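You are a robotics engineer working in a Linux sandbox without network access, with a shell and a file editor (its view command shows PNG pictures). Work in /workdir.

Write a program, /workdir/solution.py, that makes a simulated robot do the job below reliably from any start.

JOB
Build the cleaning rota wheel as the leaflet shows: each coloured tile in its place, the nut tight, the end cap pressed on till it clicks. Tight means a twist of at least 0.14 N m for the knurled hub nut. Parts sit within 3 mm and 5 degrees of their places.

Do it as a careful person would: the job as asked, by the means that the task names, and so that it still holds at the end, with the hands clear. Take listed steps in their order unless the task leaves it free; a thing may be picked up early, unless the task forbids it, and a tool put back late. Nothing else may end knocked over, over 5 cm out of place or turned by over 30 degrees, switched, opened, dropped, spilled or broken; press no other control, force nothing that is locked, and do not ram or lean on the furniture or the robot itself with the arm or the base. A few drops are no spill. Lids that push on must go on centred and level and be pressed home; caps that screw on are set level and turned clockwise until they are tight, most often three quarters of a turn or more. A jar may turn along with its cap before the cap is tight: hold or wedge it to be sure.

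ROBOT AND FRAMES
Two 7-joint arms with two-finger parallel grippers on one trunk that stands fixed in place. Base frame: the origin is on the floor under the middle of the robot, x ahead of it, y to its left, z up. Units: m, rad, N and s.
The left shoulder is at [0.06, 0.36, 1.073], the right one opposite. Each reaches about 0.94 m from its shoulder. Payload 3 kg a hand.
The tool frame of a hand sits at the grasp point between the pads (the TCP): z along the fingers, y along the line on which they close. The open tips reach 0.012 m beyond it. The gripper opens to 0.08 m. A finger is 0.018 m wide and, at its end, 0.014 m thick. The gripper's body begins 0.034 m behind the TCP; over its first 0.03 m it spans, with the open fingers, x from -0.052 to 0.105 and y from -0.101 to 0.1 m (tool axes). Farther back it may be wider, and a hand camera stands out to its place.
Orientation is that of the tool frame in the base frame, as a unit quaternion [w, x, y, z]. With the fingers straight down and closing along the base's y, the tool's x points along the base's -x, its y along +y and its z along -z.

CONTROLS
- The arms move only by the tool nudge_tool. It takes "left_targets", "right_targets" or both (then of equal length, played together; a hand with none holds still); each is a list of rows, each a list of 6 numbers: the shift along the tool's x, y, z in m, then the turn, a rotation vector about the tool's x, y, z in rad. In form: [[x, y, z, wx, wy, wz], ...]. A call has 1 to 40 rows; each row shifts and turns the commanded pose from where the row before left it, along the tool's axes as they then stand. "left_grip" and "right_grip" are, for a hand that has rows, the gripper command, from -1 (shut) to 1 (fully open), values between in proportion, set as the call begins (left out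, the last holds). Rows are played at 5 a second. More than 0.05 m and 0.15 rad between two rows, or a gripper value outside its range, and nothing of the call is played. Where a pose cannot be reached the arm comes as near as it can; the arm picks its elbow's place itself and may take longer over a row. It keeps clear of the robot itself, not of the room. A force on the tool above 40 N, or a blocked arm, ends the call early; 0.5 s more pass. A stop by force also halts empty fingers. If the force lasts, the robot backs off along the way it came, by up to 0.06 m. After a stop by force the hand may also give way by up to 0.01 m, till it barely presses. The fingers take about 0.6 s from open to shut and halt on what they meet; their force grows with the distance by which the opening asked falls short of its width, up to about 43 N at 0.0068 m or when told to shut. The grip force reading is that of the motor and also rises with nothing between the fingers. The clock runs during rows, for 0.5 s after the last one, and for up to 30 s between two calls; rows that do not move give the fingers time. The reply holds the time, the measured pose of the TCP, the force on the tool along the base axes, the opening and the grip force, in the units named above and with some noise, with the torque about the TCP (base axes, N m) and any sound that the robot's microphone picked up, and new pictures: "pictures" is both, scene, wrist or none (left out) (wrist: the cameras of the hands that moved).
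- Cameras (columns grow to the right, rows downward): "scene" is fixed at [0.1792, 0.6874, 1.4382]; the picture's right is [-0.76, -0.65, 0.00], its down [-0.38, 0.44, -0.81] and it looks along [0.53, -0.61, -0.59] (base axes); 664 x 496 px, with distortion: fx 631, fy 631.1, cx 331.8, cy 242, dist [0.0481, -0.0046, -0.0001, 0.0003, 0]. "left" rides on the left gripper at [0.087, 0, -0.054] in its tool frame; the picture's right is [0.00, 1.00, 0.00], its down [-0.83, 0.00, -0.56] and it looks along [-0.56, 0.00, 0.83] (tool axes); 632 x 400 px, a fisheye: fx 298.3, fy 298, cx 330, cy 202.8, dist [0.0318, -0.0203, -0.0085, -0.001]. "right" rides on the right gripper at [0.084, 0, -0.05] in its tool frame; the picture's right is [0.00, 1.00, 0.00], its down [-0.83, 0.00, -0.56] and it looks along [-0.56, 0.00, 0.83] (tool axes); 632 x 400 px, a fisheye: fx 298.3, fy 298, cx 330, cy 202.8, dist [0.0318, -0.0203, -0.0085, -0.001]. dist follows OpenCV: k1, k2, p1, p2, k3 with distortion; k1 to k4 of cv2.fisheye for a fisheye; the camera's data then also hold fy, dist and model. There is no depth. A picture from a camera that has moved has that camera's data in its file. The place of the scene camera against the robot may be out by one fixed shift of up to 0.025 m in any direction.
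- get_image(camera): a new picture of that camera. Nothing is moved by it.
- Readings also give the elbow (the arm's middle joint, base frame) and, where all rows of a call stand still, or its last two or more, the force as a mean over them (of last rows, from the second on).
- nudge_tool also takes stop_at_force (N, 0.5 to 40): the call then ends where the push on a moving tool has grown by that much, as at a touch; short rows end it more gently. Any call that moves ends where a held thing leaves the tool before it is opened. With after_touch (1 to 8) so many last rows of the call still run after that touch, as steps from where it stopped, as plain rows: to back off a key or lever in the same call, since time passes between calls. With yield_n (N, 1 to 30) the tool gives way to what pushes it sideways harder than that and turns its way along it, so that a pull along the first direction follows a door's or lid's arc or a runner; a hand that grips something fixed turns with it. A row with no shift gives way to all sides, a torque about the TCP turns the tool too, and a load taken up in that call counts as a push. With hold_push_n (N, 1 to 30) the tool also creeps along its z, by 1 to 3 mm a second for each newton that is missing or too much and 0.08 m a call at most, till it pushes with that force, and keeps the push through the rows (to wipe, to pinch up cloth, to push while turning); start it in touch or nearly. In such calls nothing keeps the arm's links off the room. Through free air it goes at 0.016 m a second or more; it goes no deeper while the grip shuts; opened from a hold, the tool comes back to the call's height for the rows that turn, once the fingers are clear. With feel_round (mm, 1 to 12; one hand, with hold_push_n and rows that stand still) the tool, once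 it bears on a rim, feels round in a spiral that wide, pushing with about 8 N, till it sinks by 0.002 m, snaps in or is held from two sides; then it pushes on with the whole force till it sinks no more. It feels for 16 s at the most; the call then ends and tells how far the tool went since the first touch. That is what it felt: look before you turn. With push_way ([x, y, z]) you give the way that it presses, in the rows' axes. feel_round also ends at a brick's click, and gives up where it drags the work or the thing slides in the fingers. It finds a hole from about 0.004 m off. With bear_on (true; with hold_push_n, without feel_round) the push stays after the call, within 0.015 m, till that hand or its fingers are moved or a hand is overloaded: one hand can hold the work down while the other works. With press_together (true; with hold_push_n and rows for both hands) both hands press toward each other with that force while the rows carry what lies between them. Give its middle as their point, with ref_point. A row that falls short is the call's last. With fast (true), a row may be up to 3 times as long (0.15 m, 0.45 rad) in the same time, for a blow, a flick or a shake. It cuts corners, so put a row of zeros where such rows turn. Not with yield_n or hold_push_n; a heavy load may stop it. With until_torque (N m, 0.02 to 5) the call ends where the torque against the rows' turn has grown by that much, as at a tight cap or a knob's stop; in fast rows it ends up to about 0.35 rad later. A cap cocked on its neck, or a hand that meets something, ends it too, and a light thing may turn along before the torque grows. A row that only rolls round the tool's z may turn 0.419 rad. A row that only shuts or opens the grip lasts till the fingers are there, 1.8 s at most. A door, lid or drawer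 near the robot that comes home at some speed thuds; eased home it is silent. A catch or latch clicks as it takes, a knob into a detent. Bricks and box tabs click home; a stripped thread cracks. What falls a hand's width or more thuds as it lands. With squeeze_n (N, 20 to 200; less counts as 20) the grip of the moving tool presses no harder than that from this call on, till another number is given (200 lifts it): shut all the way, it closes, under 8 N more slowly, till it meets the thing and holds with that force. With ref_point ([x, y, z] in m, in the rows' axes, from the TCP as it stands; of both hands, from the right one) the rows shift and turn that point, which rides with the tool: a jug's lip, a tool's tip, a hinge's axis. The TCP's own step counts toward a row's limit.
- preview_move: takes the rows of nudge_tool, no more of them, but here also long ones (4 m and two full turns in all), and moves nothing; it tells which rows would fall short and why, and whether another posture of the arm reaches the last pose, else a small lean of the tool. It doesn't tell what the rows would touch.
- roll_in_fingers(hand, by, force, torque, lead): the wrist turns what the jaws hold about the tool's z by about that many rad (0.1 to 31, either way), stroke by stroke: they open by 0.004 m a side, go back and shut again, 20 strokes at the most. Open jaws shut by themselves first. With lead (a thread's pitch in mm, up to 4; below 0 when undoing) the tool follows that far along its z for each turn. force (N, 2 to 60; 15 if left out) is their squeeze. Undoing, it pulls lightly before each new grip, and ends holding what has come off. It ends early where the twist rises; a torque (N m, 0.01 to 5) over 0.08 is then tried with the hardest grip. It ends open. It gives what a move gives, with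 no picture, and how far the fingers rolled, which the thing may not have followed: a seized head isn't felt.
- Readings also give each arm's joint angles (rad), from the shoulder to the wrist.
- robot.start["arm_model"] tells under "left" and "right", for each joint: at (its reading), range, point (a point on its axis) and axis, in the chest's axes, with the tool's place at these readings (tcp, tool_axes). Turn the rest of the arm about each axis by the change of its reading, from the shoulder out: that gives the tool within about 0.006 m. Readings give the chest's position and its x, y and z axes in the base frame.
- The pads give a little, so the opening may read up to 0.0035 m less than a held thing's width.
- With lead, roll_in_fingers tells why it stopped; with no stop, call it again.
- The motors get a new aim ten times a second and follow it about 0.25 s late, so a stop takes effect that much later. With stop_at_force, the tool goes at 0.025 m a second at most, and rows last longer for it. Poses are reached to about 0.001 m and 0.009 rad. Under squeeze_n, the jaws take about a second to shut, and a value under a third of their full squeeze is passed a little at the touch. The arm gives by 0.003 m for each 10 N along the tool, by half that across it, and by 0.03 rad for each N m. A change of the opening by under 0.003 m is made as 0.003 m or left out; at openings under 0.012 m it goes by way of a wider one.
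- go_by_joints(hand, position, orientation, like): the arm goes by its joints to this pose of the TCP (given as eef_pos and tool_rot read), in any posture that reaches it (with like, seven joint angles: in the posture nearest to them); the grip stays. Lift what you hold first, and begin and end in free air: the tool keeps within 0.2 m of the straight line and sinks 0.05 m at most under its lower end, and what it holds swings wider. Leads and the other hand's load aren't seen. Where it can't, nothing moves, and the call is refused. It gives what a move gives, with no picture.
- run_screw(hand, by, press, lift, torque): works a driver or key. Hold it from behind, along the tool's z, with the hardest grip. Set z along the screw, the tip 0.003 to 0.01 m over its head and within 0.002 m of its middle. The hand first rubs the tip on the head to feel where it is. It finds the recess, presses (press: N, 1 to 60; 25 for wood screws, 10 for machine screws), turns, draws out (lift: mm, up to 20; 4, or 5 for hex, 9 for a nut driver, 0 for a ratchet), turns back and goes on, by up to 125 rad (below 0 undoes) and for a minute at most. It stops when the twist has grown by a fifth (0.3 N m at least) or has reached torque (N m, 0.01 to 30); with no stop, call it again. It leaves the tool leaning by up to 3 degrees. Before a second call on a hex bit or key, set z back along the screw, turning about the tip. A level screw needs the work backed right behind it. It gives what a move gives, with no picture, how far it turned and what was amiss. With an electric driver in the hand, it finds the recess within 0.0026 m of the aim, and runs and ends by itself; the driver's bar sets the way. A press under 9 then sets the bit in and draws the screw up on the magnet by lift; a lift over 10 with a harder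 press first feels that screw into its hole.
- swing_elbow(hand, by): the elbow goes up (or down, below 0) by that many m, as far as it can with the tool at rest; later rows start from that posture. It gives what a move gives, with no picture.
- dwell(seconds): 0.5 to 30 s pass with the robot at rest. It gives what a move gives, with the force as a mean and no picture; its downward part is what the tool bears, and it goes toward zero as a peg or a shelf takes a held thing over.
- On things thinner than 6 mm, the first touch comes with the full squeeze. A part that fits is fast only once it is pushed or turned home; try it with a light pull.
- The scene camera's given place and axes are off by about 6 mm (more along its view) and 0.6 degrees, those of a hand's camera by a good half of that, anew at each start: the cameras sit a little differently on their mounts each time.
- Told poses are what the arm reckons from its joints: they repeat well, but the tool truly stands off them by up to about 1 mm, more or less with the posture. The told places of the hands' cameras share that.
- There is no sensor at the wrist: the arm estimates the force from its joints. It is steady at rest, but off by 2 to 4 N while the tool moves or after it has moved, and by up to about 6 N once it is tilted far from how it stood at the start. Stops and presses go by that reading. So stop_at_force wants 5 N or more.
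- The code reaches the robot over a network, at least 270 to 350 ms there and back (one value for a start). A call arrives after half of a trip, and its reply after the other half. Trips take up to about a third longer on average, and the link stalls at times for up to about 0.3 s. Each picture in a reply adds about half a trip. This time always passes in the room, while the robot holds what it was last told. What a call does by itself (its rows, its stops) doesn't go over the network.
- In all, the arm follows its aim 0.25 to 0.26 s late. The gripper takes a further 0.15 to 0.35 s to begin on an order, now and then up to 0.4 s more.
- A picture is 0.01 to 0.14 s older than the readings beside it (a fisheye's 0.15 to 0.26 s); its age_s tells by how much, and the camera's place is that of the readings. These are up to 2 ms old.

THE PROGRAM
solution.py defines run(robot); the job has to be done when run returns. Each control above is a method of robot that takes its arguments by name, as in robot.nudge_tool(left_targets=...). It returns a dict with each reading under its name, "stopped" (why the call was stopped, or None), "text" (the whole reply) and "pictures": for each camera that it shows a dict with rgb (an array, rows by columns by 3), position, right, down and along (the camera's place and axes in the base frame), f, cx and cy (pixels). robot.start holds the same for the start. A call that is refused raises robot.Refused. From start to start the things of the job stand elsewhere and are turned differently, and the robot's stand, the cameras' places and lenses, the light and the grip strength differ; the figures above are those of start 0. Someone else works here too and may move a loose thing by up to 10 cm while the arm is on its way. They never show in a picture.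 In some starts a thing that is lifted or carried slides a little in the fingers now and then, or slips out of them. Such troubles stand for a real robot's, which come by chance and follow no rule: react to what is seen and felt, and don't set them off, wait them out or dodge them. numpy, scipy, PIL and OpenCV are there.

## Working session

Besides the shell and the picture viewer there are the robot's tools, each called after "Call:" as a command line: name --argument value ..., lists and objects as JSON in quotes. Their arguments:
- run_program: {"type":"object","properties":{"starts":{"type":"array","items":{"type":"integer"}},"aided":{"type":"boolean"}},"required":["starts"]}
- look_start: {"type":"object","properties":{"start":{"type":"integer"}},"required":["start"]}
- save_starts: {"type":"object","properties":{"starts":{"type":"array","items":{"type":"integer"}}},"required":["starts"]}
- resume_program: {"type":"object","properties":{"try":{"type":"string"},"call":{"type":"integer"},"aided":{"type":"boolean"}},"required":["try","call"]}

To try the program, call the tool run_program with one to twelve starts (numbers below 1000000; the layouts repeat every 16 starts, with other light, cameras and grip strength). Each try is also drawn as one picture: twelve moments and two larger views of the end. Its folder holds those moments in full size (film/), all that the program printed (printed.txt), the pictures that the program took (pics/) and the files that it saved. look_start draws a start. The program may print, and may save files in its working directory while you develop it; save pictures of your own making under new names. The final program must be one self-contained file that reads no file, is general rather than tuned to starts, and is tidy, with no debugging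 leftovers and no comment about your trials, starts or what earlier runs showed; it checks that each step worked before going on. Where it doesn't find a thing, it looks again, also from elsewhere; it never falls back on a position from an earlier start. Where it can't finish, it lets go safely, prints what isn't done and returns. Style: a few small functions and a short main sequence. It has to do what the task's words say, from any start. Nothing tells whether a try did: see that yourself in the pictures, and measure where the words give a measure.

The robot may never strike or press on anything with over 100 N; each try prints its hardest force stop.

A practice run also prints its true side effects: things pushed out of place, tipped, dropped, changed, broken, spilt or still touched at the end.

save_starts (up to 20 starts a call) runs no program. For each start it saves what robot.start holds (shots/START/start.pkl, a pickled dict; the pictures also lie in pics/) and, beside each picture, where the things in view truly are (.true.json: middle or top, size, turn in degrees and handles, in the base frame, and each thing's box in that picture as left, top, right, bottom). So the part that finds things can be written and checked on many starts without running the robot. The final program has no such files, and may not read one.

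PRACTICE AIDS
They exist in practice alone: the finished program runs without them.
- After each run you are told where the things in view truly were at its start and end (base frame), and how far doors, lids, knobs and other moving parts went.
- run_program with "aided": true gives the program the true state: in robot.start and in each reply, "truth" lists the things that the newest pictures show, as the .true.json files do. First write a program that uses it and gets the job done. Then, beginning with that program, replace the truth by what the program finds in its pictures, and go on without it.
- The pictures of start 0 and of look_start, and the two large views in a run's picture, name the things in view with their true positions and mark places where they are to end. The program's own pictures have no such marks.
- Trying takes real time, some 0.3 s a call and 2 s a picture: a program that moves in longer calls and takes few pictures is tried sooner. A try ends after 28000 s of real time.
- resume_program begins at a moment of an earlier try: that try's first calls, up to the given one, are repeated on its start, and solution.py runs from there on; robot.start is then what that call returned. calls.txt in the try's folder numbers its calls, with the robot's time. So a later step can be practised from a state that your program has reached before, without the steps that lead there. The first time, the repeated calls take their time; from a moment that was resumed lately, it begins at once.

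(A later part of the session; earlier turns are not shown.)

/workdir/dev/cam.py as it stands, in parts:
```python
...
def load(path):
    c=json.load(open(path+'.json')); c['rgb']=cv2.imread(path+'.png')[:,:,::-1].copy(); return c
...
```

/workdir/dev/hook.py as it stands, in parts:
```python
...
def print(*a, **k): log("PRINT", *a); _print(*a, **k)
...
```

```bash
cd /workdir; cat dev/p4_job.py; cat dev/hook.py; cat dev/t_plan.py
```

```text
# ---------------------------------------------------------------- the bench

class Bench:
    """The arms, and what is known of the things on the table."""

    def __init__(self, robot):
        self.robot = robot
        self.arms = [Arm(robot, "left"), Arm(robot, "right")]
        self.base, self.kit = make_base(), make_kit()
        self.leaflet, self.behind = np.zeros((0, 3)), []

    def use(self, arm):
        for other in self.arms:
            if other is not arm:
                other.park()

    def place(self, part):
        return self.base.pose @ part.seat

    def others(self, part):
        """The other things whose poses are known, with these poses."""
        things = [thing for thing in (self.base, *self.kit.values()) if thing is not part]
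        poses = [self.place(thing) if thing.done else thing.pose for thing in things]
        return [(thing, pose) for thing, pose in zip(things, poses) if pose is not None]

    def covers(self, part):
        """The solids that can hide a part."""
        return [planes for thing, pose in self.others(part) for planes in placed(pose, thing.solids)] + self.behind

    def obstacles(self, part):
        return np.vstack([self.leaflet, *(moved(pose, thing.points) for thing, pose in self.others(part))])

    def note_leaflet(self, view):
        front = find_leaflet(view)
        if front is not None:
            slope = np.array([0.45, 0, 1])
            self.leaflet = np.vstack([front[::2] + slope * height for height in np.arange(0, 0.25, 0.01)])
            corners = front[:, :2][[0, len(front) // 2, -1]]
            self.behind = [prism(np.r_[front[::4, :2], corners + (0.4, 0)], TABLE, TABLE + 0.03)]


def overhead(point, aim, height=0.3, lean=35 * DEG):
    """The waypoint from which the hand's camera looks at a point on the table from that height."""
    pose = tool_pose([0, 0, 0, aim, lean])
    sight = pose[:3, :3] @ (-0.56, 0, 0.83)
    return np.r_[(point[0], point[1], TABLE) + sight * height / sight[2] - pose[:3, :3] @ (0.086, 0, -0.052), aim, lean]


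def calibrate(bench, arm):
    """Finds how the camera truly sits on the hand, from pictures of the base taken from several sides."""
    base, views, sightings = bench.base, [], []
    bench.use(arm)
    for x, y in (0.56, 0.05), (0.6, 0.15), (0.6, -0.05), (0.52, 0.05):
        if arm.travel(np.array([x, y, TABLE + 0.27, np.pi, 0])):
            first = arm.look()
            pose, share = search(first, base, [], ANYHOW)
            if share > 0.55:
                break
    else:
        raise Trouble("the rota base was not found")
    base.pose, inward = levelled(pose), arm.bearing(pose[:3, 3])
    across = -90 * DEG * np.sign(arm.shoulder[1])
    for aim, lean, back in (np.pi, 0, 0), (across, 0, 0.04), (across, 30, 0.02), (inward, 40, 0), (-across, 0, 0.06):
        if arm.travel(overhead(base.pose[:3, 3] - back * toward(inward), aim, 0.23, lean * DEG)):
            view = arm.look()
            pose, share = fit(view, base, base.pose, ANYHOW, search=0.012)
            if share < 0.55:
                pose, share = search(view, base, [], ANYHOW)
            if share > 0.55:
                views.append(view)
                sightings.append(between(view.camera, pose))
    if len(views) < 3:
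        raise Trouble(f"the {arm.side} camera could not be calibrated")

    def misses(values):
        error, stand = frame(values[:3], values[3:6]), frame(values[6:9], (0, 0, values[9]))
        rows = [twist(between(stand, view.told @ error @ seen)) / np.repeat((0.0005, 0.002), 3)
                for view, seen in zip(views, sightings)]
        return np.r_[np.ravel(rows), values[:6] / np.repeat((0.006, 0.01), 3), (values[8] - TABLE) / 0.0004]

    values = np.r_[np.zeros(6), base.pose[:2, 3], TABLE, heading(base.pose)]
    values = least_squares(misses, values, loss="cauchy", f_scale=2, x_scale=1e-3).x
    arm.mount_error, base.pose = frame(values[:3], values[3:6]), frame(values[6:9], (0, 0, values[9]))
    if not bench.behind:
        bench.note_leaflet(first)


def survey(bench, parts, arms=None):
    """Looks over the table, from one place after another, until the parts are found."""
    for part in parts:
        part.pose = None
    for x, y in (0.75, 0.28), (0.75, -0.2), (0.72, 0.04), (0.62, 0.38), (0.62, -0.3), (0.85, 0.35), (0.82, -0.25):
        arm = bench.arms[y < 0]
        missing = [part for part in parts if part.pose is None]
        if not missing:
            return
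        bench.use(arm)
        if arm.travel(overhead((x, y), 0, 0.36)):
            view = arm.look()
            for part in missing:
                pose, share = search(view, part, bench.covers(part))
                part.pose = levelled(pose) if share > 0.65 else None


def measure_base(bench, view, solids=()):
    """Updates the base's pose from a picture; False if the base is not where it was."""
    pose, share = fit(view, bench.base, bench.base.pose, (0.002, 0.002, 0.001, 0.002, 0.002, 0.02),
                      [*bench.covers(bench.base), *solids], search=0.003)
    if share > 0.5:
        bench.base.pose = pose
    return share > 0.5


# ---------------------------------------------------------------- planning

def is_tile(part):
    return len(part.outline) == 4


def grasps(part):
    """Ways to hold a part: (cost, aim in the part's frame, lean, how far the TCP stands back from its middle)."""
    if is_tile(part):
        return [(abs(back - 0.016) * 100 + abs(lean - 30) / 10, side * 90 * DEG, lean * DEG, back)
                for side in (-1, 1) for lean in (25, 30, 35) for back in (0.01, 0.016, 0.022)]
    leans = {"hub nut": (0,), "end cap": (30, 20)}.get(part.name, (40, 35, 45))
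    return [(rank * 0.5, aim * DEG, lean * DEG, 0.007 * np.sin(lean * DEG))
            for aim in range(0, 360, 15) for rank, lean in enumerate(leans)]


def holding(part, pose, aim, lean, back):
    """The waypoint at which the fingers hold a part that has this pose."""
    aim += heading(pose)
    clear = 0.0075 if is_tile(part) else part.height - part.grip_depth + 0.002
    tips = 0.012 * np.cos(lean) + 0.009 * np.sin(lean)
    return np.r_[pose[:3, 3] - back * toward(aim) + (0, 0, clear + tips), aim, lean]


def lifted(waypoint, height, back=0.0):
    return waypoint + np.r_[-back * toward(waypoint[3])[:2], height, 0, 0]


def clearance(solids, waypoints, points):
    """The least distance from solids that ride with the tool to the points."""
    least = 0.02
    for pose in tool_pose(waypoints):
        near = points[(np.linalg.norm(points - pose[:3, 3], axis=1) < 0.17) & (points[:, 2] > pose[2, 3] - 0.05)]
        if len(near):
            least = min(least, distance(solids, moved(np.linalg.inv(pose), near)).min())
    return least


class Plan:
    """How an arm takes a part and carries it to above a goal."""

    def __init__(self, arm, part, goal, grasp, turn, seated):
        self.arm, self.part, self.grasp, self.goal = arm, part, grasp, goal
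        self.take = holding(part, levelled(part.pose), *grasp[1:])
        self.put = holding(part, goal, *grasp[1:])
        self.put[3] = self.take[3] + turn
        self.hover = 0.03 if is_tile(part) or not seated else TABLE + POST + 0.012 - goal[2, 3]
        self.opening, self.joints, self.lift = min(part.width + 0.016, 0.08), None, 0.045

    def route(self, lift=None):
        """Low over the table, then to the goal from behind, so that the hand trails."""
        rise = TABLE + (lift or self.lift) - self.goal[2, 3]
        return [self.take, lifted(self.take, rise + self.put[2] - self.take[2]), lifted(self.put, rise, 0.11),
                lifted(self.put, max(rise, self.hover), 0.11), lifted(self.put, max(rise, self.hover)),
                lifted(self.put, self.hover)]

    def outline(self):
        return [lifted(self.take, 0.15), *self.route(), lifted(self.put, min(self.hover, 0.03) if self.hover < 0.04 else 0.0)]

    def crowding(self, points):
        """Chooses the opening and the carrying height; returns a cost for how near the hand comes to things."""
        part, descent = self.part, [lifted(self.take, height) for height in (0, 0.01, 0.025)]
        for margin in 0.016, 0.011, 0.007:
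            self.opening = min(part.width + margin, 0.08)
            room = clearance(hand_solids(self.opening), descent, points)
            if room > margin / 4:
                break
        if room < 0.001:
            return np.inf
        cost = (max(0.008 - room, 0) / 0.003) ** 2 + (0.016 - margin) * 200
        load = hand_solids(part.width) + placed(between(tool_pose(self.take), levelled(part.pose)), part.solids)
        if is_tile(part) and clearance(hand_solids(part.width + 0.008), [self.put], points[points[:, 2] > TABLE + 0.03]) < 0.004:
            return np.inf
        for self.lift in 0.045, 0.075, POST + 0.02:
            way = filled_in(self.route()[1:-1], 0.015, 0.15)
            if clearance(load, way, points[points[:, 2] > TABLE + self.lift - 0.012]) > 0.005:
                return cost + self.lift * 10
        return np.inf


def plans(arm, part, goal, seated):
    """The arm's ways to bring a part to a goal, each with its cost, whatever stands in their way."""
    keyed, found = is_tile(part) or part.name in ("room number wheel", "week disc"), []
    for grasp in grasps(part):
        aim = heading(part.pose) + grasp[1]
        if not is_tile(part) and grasp[2] and abs(wrapped(aim - arm.bearing(part.pose[:3, 3]))) > 100 * DEG:
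            continue
        if keyed:
            turn = wrapped(heading(goal) - heading(part.pose))
            turns = [turn, turn - np.sign(turn) * 2 * np.pi][:1 + (abs(turn) > 100 * DEG)]
        else:
            turns = [wrapped(arm.bearing(goal[:3, 3]) - aim + off * DEG) for off in (-45, 0, 45)] if grasp[2] else [0]
        for turn in turns:
            found.append(Plan(arm, part, frame(goal[:3, 3], (0, 0, heading(part.pose) + turn)), grasp, turn, seated))
    joints, strains = arm.chain.rate([plan.outline() for plan in found])
    for plan, posture in zip(found, joints):
        plan.joints = posture
    return [(strain + plan.grasp[0] + 0.2 * abs(plan.put[3] - plan.take[3]), plan)
            for plan, strain in zip(found, strains) if np.isfinite(strain)]


def best_plan(bench, part, goal, seated=True):
    points, best, least = bench.obstacles(part), None, np.inf
    options = [option for arm in bench.arms for option in plans(arm, part, goal, seated)]
    for cost, plan in sorted(options, key=lambda option: option[0]):
        if cost + 0.45 >= least:
            break
        cost += plan.crowding(points)
        if cost < least:
            best, least = plan, cost
    return best


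# ---------------------------------------------------------------- handling

def holds(arm, part):
    return abs(arm.opening - part.width + 0.001) < 0.003


def pick(bench, plan):
    """Takes the part after a close look at it. Returns its pose in the tool's frame."""
    arm, part = plan.arm, plan.part
    bench.use(arm)
    if not arm.travel(lifted(plan.take, 0.05), plan.joints):
        raise Trouble(f"the {arm.side} hand did not get to the {part.name}")
    arm.grip(plan.opening)
    view = arm.look()
    pose, share = fit(view, part, part.pose, ON_TABLE, bench.covers(part))
    if share < 0.6:
        part.pose = None
        raise Trouble(f"the {part.name} is not where it was")
    part.pose = pose
    if part.name in ("room number wheel", "week disc"):
        turn = wrapped(print_turn(view, part))
        part.pose = part.pose @ frame(turn=(0, 0, turn))
        if abs(turn) > 10 * DEG:
            raise Trouble(f"the {part.name} needs another grasp")
    plan.take = holding(part, levelled(part.pose), *plan.grasp[1:]) + (0, 0, 0, 0, 0)
    plan.take[3] = plan.put[3] - plan.turn + wrapped(plan.take[3] - plan.put[3] + plan.turn)
    arm.move(tool_pose(lifted(plan.take, 0.022)))
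    if arm.move(tool_pose(plan.take), 0.005, stop_at_force=9):
        raise Trouble(f"the fingers met something beside the {part.name}")
    arm.grip(0)
    if not holds(arm, part):
        arm.grip(plan.opening)
        raise Trouble(f"the fingers missed the {part.name}")
    held = between(arm.pose, part.pose)
    held[1, 3] = 0
    return measure_held(arm.look(), part, held)


def measure_held(view, part, held):
    pose, share = fit(view, part, view.tool @ held, IN_HAND, about=view.tool, search=0.004)
    if share < 0.5 or not holds(view.arm, part):
        raise Trouble(f"the {part.name} is no longer held as it was")
    return between(view.tool, pose)


def line_up(bench, plan, held, height):
    """Brings the held part to that height straight over its seat, by a fresh picture of both."""
    arm, part = plan.arm, plan.part
    view = arm.look()
    held = measure_held(view, part, held)
    if not measure_base(bench, view, placed(view.tool @ held, part.solids)):
        raise Trouble("the base is not where it was")
    seat = bench.place(part)
    if not is_tile(part) and part.name not in ("room number wheel", "week disc"):
        seat = frame(seat[:3, 3], (0, 0, heading(view.tool @ held)))
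    goal = levelled(seat) @ np.linalg.inv(held)
    if arm.settle(raised(goal, height), held[:3, 3]):
        raise Trouble(f"the {part.name} met something on its way down")
    return held, goal


def lay_tile(bench, plan, held):
    arm = plan.arm
    held, goal = line_up(bench, plan, held, 0.02)
    for _ in range(5):
        held, goal = line_up(bench, plan, held, 0.0075)
        arm.move(raised(goal, 0.0007), 0.002, stop_at_force=6)
        if arm.pose[2, 3] < goal[2, 3] + 0.003:
            return
        arm.move(raised(goal, 0.009))
    raise Trouble(f"the {plan.part.name} did not go into its pocket")


def thread_ring(bench, plan, held):
    arm, part = plan.arm, plan.part
    top = POST - part.seat[2, 3]
    for _ in range(5):
        held, goal = line_up(bench, plan, held, top + 0.003)
        arm.move(raised(goal, top - 0.006), 0.002, stop_at_force=6)
        if arm.pose[2, 3] < goal[2, 3] + top - 0.004:
            break
        arm.move(raised(goal, top + 0.005))
    else:
        raise Trouble(f"the {part.name} did not go onto the post")
    points = bench.obstacles(part)
    solids = hand_solids(part.width + 0.008)
    drop = next(h for h in np.arange(0.001, top, 0.001)
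                if distance(solids, moved(np.linalg.inv(raised(goal, h)), points)).min() > 0.002 or h > top - 0.007)
    arm.move(raised(goal, drop), 0.004, stop_at_force=8)


def seated(bench, arm, part):
    """Looks whether a part lies in its place."""
    view = arm.look()
    part.done = True
    measure_base(bench, view)
    part.done = False
    pose, share = fit(view, part, bench.place(part), ANYHOW, search=0.004)
    off = between(bench.place(part), pose)
    part.pose = pose if share > 0.5 else None
    return share > 0.5 and np.linalg.norm(off[:3, 3]) < 0.0025 and tilt(off) < 3 * DEG


def mount(bench, part):
    for _ in range(6):
        try:
            if part.pose is None:
                survey(bench, [part])
            plan = best_plan(bench, part, bench.place(part))
            if plan is None:
                raise Trouble(f"no way to bring the {part.name} to its place")
            plan.turn = plan.put[3] - plan.take[3]
            arm, held = plan.arm, pick(bench, plan)
            arm.follow(plan.route())
            (lay_tile if is_tile(part) else thread_ring)(bench, plan, held)
            arm.grip(part.width + 0.009)
            arm.move(raised(arm.pose, 0.045))
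            if seated(bench, arm, part):
                part.done = True
                return
        except Trouble as trouble:
            print(trouble)
            if "another grasp" not in str(trouble):
                raise
    raise Trouble(f"the {part.name} is not in its place")


def slide_base(bench, goal):
    """Slides the base over the table by the top of its post."""
    base, arm = bench.base, bench.arms[0]
    bench.use(arm)
    start = np.r_[base.pose[:2, 3], TABLE + POST + 0.001, np.pi, 0]
    arm.travel(lifted(start, 0.03))
    arm.grip(0.03)
    measure_base(bench, arm.look())
    start[:2] = base.pose[:2, 3]
    arm.move(tool_pose(start), 0.005, stop_at_force=9)
    arm.grip(0)
    arm.move(tool_pose(np.r_[goal[:2], start[2:]]), 0.006)
    base.pose[:2, 3] = arm.pose[:2, 3]
    arm.grip(0.03)
    arm.move(raised(arm.pose, 0.03))
    measure_base(bench, arm.look())


def run(robot):
    bench = Bench(robot)
    kit = bench.kit
    for arm in bench.arms[::-1]:
        calibrate(bench, arm)
    survey(bench, list(kit.values()))
    for name in "red", "yellow", "blue", "purple", "green":
        mount(bench, kit[name])
    stand = bench.base.pose[:3, 3].copy()
    if stand[0] > 0.68:
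        slide_base(bench, (0.67, stand[1]))
    for name in "orange", "spacer", "wheel", "disc", "collar":
        mount(bench, kit[name])


# ================= development hooks
import pickle, time, os, sys, traceback
np.set_printoptions(precision=2, suppress=True, linewidth=200)
_NAME = {"room": "room number wheel", "week": "week disc", "brass": "brass collar", "knurled": "hub nut", "end": "end cap", "rota": "base", "spacer": "spacer bush"}
_log = open("log.txt", "w", buffering=1)
_N = dict(calls=0, fit=0, bench=None, quiet=0)
_print = print
def log(*a): _print(f"[{_N['calls']}]", *a, file=_log)
def print(*a, **k): log("PRINT", *a); _print(*a, **k)
def _fmt(T):
    t = twist(T); return f"{t[:3]*1e3} r{t[3:]/DEG}"
class _Spy:
    def __init__(s, r): s._r = r; s.start = r.start; s.Refused = r.Refused
    def __getattr__(s, n):
        f = getattr(s._r, n)
        def g(**k):
            try: r = f(**k)
            except s.Refused as e:
                log("REFUSED", n, e); raise
            _N['calls'] += 1
            side = k.get('hand') or ('left' if 'left_targets' in k else 'right')
            if 'truth' in r: _N['truth'] = r['truth']
            extra = [l for l in r['text'].split('\n') if not l.startswith(('left_', 'right_', 'chest', 't:', 'left joints', 'right joints', 'stops so far', 'hardest'))]
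            opts = {a: (round(b, 3) if isinstance(b, float) else b) for a, b in k.items() if not a.endswith('targets') and a not in ('like', 'orientation', 'position', 'hand', 'pictures')}
            if side + '_eef_pos' in r and not ('pictures' in k and not extra):
                log('  .', n[:5], side[0], len(k.get(side + '_targets', [])), opts or '', f"t={r['t']}", r[side + '_eef_pos'], 'F', r[side + '_force'], 'op', r[side + '_opening'], ('q', r[side+'_joint angles']) if n.startswith('go') else '', ' | '.join(extra))
            return r
        return g
_fit = fit
def fit(view, part, start, spread, solids=(), about=None, search=0.006):
    pose, share = _fit(view, part, start, spread, solids, about, search)
    _N['fit'] += 1
    log(f"  fit#{_N['fit']} {part.name} share={share:.2f} at {pose[:3,3]*1e3} h={heading(pose)/DEG:.1f} tilt={tilt(pose)/DEG:.1f} change {_fmt(between(start, pose))}" + (f" held {between(view.tool,pose)[:3,3]*1e3}" if about is not None else ""))
    os.makedirs("fits", exist_ok=True)
    if not hasattr(view, 'saved'):
        view.saved = f"v{_N['calls']:04d}"
        pickle.dump(dict(picture=view.picture, tool=view.tool, opening=view.arm.opening, err=view.arm.mount_error, truth=_N.get('truth')), open(f"fits/{view.saved}.pkl", "wb"))
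    pickle.dump(dict(view=view.saved, name=part.name, start=start, spread=spread, solids=list(solids), about=about, search=search, pose=pose, share=share), open(f"fits/f{_N['fit']:04d}.pkl", "wb"))
    return pose, share
def _wrap(name, after=None):
    f = globals()[name]
    def g(*a, **k):
        t = time.process_time(); log(">", name, *[x.name for x in a if isinstance(x, Part)], *[x.side for x in a if isinstance(x, Arm)])
        r = f(*a, **k)
        if after: log("<", name, after(r, *a), f"cpu {time.process_time()-t:.1f}")
        return r
    globals()[name] = g
def _state(bench):
    return dict(err=[a.mount_error for a in bench.arms], parked=[a.parked for a in bench.arms], base=bench.base.pose, leaflet=bench.leaflet, behind=bench.behind, kit={k: (p.pose, p.done) for k, p in bench.kit.items()})
def _restore(bench, s):
    for a, e, p in zip(bench.arms, s['err'], s['parked']): a.mount_error, a.parked = e, p
    bench.base.pose, bench.leaflet, bench.behind = s['base'], s['leaflet'], s['behind']
    for k, (p, d) in s['kit'].items(): bench.kit[k].pose, bench.kit[k].done = p, d
def _ck(r, bench, *a):
    pickle.dump(_state(bench), open(f"state{_N['calls']}.pkl", "wb")); return f"checkpoint {_N['calls']}"
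_wrap('calibrate', lambda r, b, arm: _fmt(arm.mount_error) + ' base ' + _fmt(b.base.pose))
_wrap('survey', lambda r, b, *a: str({k: None if p.pose is None else (p.pose[:2, 3] * 1e3).round().tolist() for k, p in b.kit.items()}) + _ck(r, b))
_wrap('best_plan', lambda p, *a: None if p is None else f"{p.arm.side} take {p.take[:3]} aim {p.take[3]/DEG:.0f}->{p.put[3]/DEG:.0f} lean {p.take[4]/DEG:.0f} back {p.grasp[3]:.3f} open {p.opening:.3f} lift {p.lift} q {p.joints}")
_wrap('mount', _ck)
_wrap('slide_base', _ck)
_wrap('seated', lambda r, b, arm, part: f"{r} " + ('' if part.pose is None else _fmt(between(b.place(part), part.pose))))
_run = run
def run(robot):
    try: _run(_Spy(robot))
    except Exception:
        log(traceback.format_exc()); _print(traceback.format_exc()[-600:])
import sys,pickle,json,time,types
exec(open('dev/main.py').read())
np.set_printoptions(precision=2,suppress=True,linewidth=200)
NAME=dict(room='wheel',week='disc',brass='collar',knurled='nut',end='cap',rota='base')
def world(i):
    st=pickle.load(open(f'shots/{i}/start.pkl','rb'))
    T={NAME.get(t['name'].split()[0],t['name'].split()[0]):t for t in json.load(open(f'shots/{i}/pics/000_scene.true.json'))['things']}
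    b=Bench(types.SimpleNamespace(start=st))
    b.base.pose=frame((*T['base']['centre'][:2],TABLE),(0,0,(T['base']['yaw']+90)*DEG))@frame((0.012,0,0))
    for k,p in b.kit.items(): p.pose=frame((*T[k]['centre'][:2],TABLE),(0,0,(T[k]['yaw']+(-90 if is_tile(p) else 90))*DEG))
    b.note_leaflet(View(st['pictures']['left'],b.arms[0]))
    return b
if __name__=='__main__':
  for i in map(int,sys.argv[1:]):
    b=world(i); line=f'{i}: '; t0=time.time()
    for k,p in b.kit.items():
        if k=='orange' and b.base.pose[0,3]>0.68: b.base.pose[0,3]=0.67
        pl=best_plan(b,p,b.place(p))
        line+=f'{k}:'+('NONE' if pl is None else f"{pl.arm.side[0]} {wrapped(pl.take[3])/DEG:.0f}>{(wrapped(pl.take[3])+pl.put[3]-pl.take[3])/DEG:.0f} l{pl.take[4]/DEG:.0f} o{(pl.opening-p.width)*1e3:.0f} h{pl.lift*1e3:.0f}")+'  '
        p.done=True
    print(line,'%.0fs'%(time.time()-t0))
```

View /workdir/start0/pics/000_scene.png

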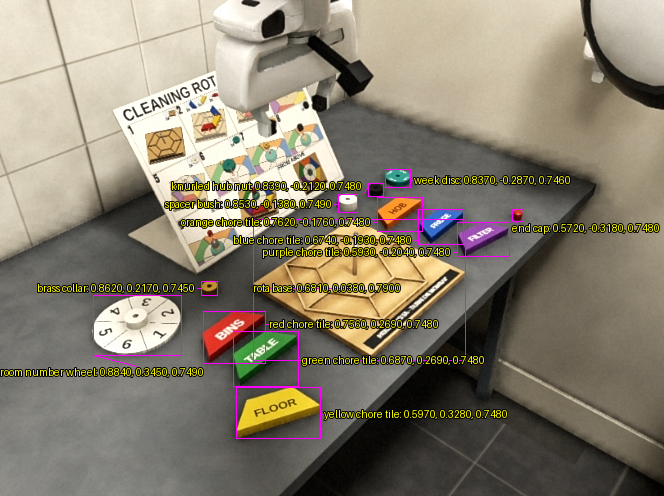

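```bash
cd /workdir; ls runs runs/*; python3 - <<'E'
import pickle,json
import numpy as np
st=pickle.load(open('shots/0/start.pkl','rb'))
print(st['arm_model'])
for i in range(16):
    T=json.load(open(f'shots/{i}/pics/000_scene.true.json'))['things']
    print(i,' '.join(f"{t['name'].split()[0][:5]}({t['centre'][0]:.2f},{t['centre'][1]:.2f},{t['yaw']:.0f})" for t in T if 'centre' in t))
E
```

```text
runs:
002_start1
003_start0
004_start0
005_start12
006_start0

runs/002_start1:
pics

runs/003_start0:
calls.txt
film
film.png
pics
printed.txt
solution.py

runs/004_start0:
calls.txt
film
film.png
pics
printed.txt
solution.py

runs/005_start12:
calls.txt
film
film.png
pics
printed.txt
solution.py
views.pkl

runs/006_start0:
calls.txt
film
film.png
pics
printed.txt
solution.py
views.pkl
{'left': {'at': [0.1885, 0.25063, 0.09512, 1.64689, -0.02496, 1.24547, 0.28815], 'range': [[-2.86234, 2.86234], [-1.72788, 1.72788], [-2.86234, 2.86234], [0.10472, 3.03687], [-2.86234, 2.86234], [-0.57596, 3.12414], [-3.64774, 2.07694]], 'point': [[0.06, 0.36, 0.0], [0.06, 0.36, 0.0], [0.137, 0.3453, 0.3061], [0.2136, 0.3227, 0.2858], [0.5883, 0.2136, 0.2411], [0.5883, 0.2136, 0.2411], [0.6726, 0.1886, 0.1341]], 'axis': [[0.0, 0.0, -1.0], [0.1874, 0.9823, 0.0], [-0.2436, 0.0465, -0.9688], [0.2769, 0.9606, -0.0235], [-0.9083, 0.2696, 0.3198], [0.2846, 0.9586, 0.0001], [0.0002, -0.0002, 1.0]], 'slides': [False, False, False, False, False, False, False], 'tcp': [0.6726, 0.1886, 0.0341], 'tool_axes': [[-1.0, 0.0005, 0.0002], [0.0005, 1.0, 0.0002], [-0.0002, 0.0002, -1.0]]}, 'right': {'at': [-0.15795, -0.24452, 0.02007, 2.45184, 0.00611, 0.93427, -0.1412], 'range': [[-2.86234, 2.86234], [-1.72788, 1.72788], [-2.86234, 2.86234], [0.10472, 3.03687], [-2.86234, 2.86234], [-0.57596, 3.12414], [-3.64774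, 2.07694]], 'point': [[0.06, -0.36, 0.0], [0.06, -0.36, 0.0], [-0.0156, -0.348, 0.3066], [0.0637, -0.3589, 0.3266], [0.418, -0.4091, 0.1646], [0.418, -0.4091, 0.1646], [0.5052, -0.4215, 0.0577]], 'axis': [[0.0, 0.0, 1.0], [0.1573, 0.9876, 0.0], [-0.2391, 0.0381, 0.9703], [0.138, 0.9904, -0.0049], [0.7961, -0.1138, -0.5944], [0.1416, 0.9899, 0.0001], [0.0001, 0.0001, -1.0]], 'slides': [False, False, False, False, False, False, False], 'tcp': [0.5052, -0.4215, -0.0423], 'tool_axes': [[-1.0, 0.0008, -0.0001], [0.0008, 1.0, 0.0001], [0.0001, 0.0001, -1.0]]}}
0 rota(0.68,0.04,-91) red(0.76,0.27,-89) yello(0.60,0.33,-118) blue(0.67,-0.19,-90) orang(0.76,-0.18,-90) green(0.69,0.27,-91) purpl(0.59,-0.20,-102) space(0.85,-0.14,-113) room(0.88,0.34,-83) week(0.84,-0.29,-86) brass(0.86,0.22,-108) knurl(0.84,-0.21,-88) end(0.57,-0.32,-55)
1 rota(0.69,0.06,-96) red(0.76,0.31,-93) yello(0.59,0.28,-92) blue(0.69,-0.17,-102) orang(0.77,-0.17,-75) green(0.70,0.31,-89) purpl(0.58,-0.17,-71) space(0.84,-0.13,-98) room(0.90,0.37,-72) week(0.82,-0.29,-108) brass(0.87,0.11,-105) knurl(0.73,-0.29,-117) end(0.62,-0.33,-109)
2 rota(0.68,0.04,-96) red(0.76,0.30,-80) yello(0.57,0.28,-112) blue(0.70,-0.18,-91) orang(0.77,-0.19,-86) green(0.68,0.30,-84) purpl(0.62,-0.19,-83) space(0.88,-0.11,-112) room(0.89,0.37,-105) week(0.85,-0.28,-97) brass(0.83,0.23,-86) knurl(0.86,-0.18,-98) end(0.56,-0.20,-104)
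3 rota(0.70,0.05,-86) red(0.77,0.29,-83) yello(0.60,0.28,-97) blue(0.69,-0.20,-88) orang(0.77,-0.18,-95) green(0.68,0.27,-95) purpl(0.61,-0.18,-97) space(0.88,-0.05,-89) room(0.90,0.34,-94) week(0.84,-0.23,-88) brass(0.88,0.15,-97) knurl(0.80,-0.34,-75) end(0.66,-0.29,-88)
4 rota(0.74,0.06,-88) red(0.78,0.31,-87) yello(0.60,0.33,-87) blue(0.70,-0.18,-95) orang(0.77,-0.16,-94) green(0.70,0.30,-71) purpl(0.60,-0.19,-75) space(0.83,-0.14,-84) room(0.94,0.29,-91) week(0.86,-0.23,-98) brass(0.85,0.23,-97) knurl(0.78,-0.30,-91) end(0.62,-0.30,-88)
5 rota(0.75,0.04,-86) red(0.76,0.26,-94) yello(0.58,0.29,-72) blue(0.69,-0.18,-88) orang(0.76,-0.18,-96) green(0.68,0.31,-86) purpl(0.57,-0.10,-90) space(0.85,-0.17,-58) room(0.90,0.37,-83) week(0.83,-0.29,-86) brass(0.90,0.22,-107) knurl(0.74,-0.29,-58) end(0.61,-0.29,-108)
6 rota(0.77,0.05,-90) red(0.76,0.27,-86) yello(0.59,0.33,-92) blue(0.69,-0.19,-98) orang(0.76,-0.19,-84) green(0.68,0.33,-98) purpl(0.57,-0.09,-108) space(0.88,-0.12,-112) room(0.94,0.27,-88) week(0.84,-0.23,-112) brass(0.84,0.23,-82) knurl(0.72,-0.33,-64) end(0.60,-0.19,-83)
7 rota(0.71,0.04,-82) red(0.77,0.33,-69) yello(0.59,0.33,-55) blue(0.69,-0.19,-77) orang(0.79,-0.18,-89) green(0.69,0.30,-90) purpl(0.58,-0.20,-98) space(0.86,-0.14,-97) room(0.92,0.38,-121) week(0.85,-0.23,-90) brass(0.77,0.23,-63) knurl(0.75,-0.33,-93) end(0.64,-0.30,-79)
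8 rota(0.76,0.06,-98) red(0.77,0.28,-97) yello(0.59,0.31,-95) blue(0.68,-0.19,-89) orang(0.74,-0.17,-93) green(0.67,0.30,-92) purpl(0.57,-0.18,-80) space(0.82,-0.14,-99) room(0.81,0.42,-90) week(0.83,-0.23,-81) brass(0.86,0.26,-103) knurl(0.76,-0.31,-102) end(0.71,-0.29,-111)
9 rota(0.68,0.05,-85) red(0.77,0.30,-101) yello(0.57,0.29,-83) blue(0.69,-0.20,-88) orang(0.77,-0.18,-105) green(0.68,0.32,-77) purpl(0.59,-0.21,-92) space(0.86,-0.14,-80) room(0.94,0.36,-58) week(0.86,-0.25,-80) brass(0.85,0.21,-65) knurl(0.73,-0.34,-93) end(0.64,-0.33,-124) leafl(1.02,0.01,-88)
10 rota(0.76,0.05,-101) red(0.76,0.31,-86) yello(0.57,0.27,-91) blue(0.67,-0.20,-90) orang(0.75,-0.19,-98) green(0.66,0.30,-75) purpl(0.57,-0.20,-90) space(0.87,-0.18,-123) room(0.90,0.38,-78) week(0.84,-0.27,-95) brass(0.85,0.25,-93) knurl(0.74,-0.29,-101) end(0.59,-0.32,-94)
11 rota(0.72,0.05,-100) red(0.76,0.30,-86) yello(0.56,0.30,-100) blue(0.68,-0.20,-76) orang(0.76,-0.19,-93) green(0.65,0.29,-81) purpl(0.56,-0.19,-94) space(0.83,-0.18,-87) room(0.89,0.37,-110) week(0.90,-0.25,-122) brass(0.85,0.24,-78) knurl(0.79,-0.33,-123) end(0.59,-0.27,-112)
12 rota(0.75,0.05,-90) red(0.76,0.28,-86) yello(0.60,0.30,-94) blue(0.69,-0.20,-102) orang(0.78,-0.17,-93) green(0.68,0.31,-79) purpl(0.56,-0.20,-88) space(0.85,-0.15,-74) room(0.89,0.38,-81) week(0.83,-0.28,-114) brass(0.90,0.22,-59) knurl(0.76,-0.32,-76) end(0.60,-0.33,-69)
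13 rota(0.69,0.07,-90) red(0.79,0.30,-96) yello(0.56,0.29,-93) blue(0.70,-0.19,-89) orang(0.78,-0.16,-87) green(0.67,0.33,-91) purpl(0.59,-0.20,-107) space(0.86,-0.04,-107) room(0.92,0.36,-73) week(0.83,-0.28,-107) brass(0.72,0.28,-104) knurl(0.71,-0.29,-78) end(0.58,-0.30,-115)
14 rota(0.68,0.07,-88) red(0.77,0.29,-86) yello(0.58,0.32,-104) blue(0.68,-0.16,-94) orang(0.77,-0.17,-90) green(0.68,0.33,-73) purpl(0.59,-0.17,-64) space(0.83,-0.17,-96) room(0.88,0.35,-89) week(0.84,-0.26,-91) brass(0.86,0.21,-103) knurl(0.73,-0.28,-96) end(0.65,-0.30,-124)
15 rota(0.72,0.05,-97) red(0.76,0.29,-99) yello(0.60,0.30,-107) blue(0.68,-0.21,-96) orang(0.77,-0.20,-96) green(0.68,0.27,-91) purpl(0.60,-0.21,-105) space(0.83,-0.18,-97) room(0.94,0.36,-88) week(0.88,-0.26,-54) brass(0.84,0.26,-90) knurl(0.76,-0.34,-70) end(0.68,-0.34,-113)
```

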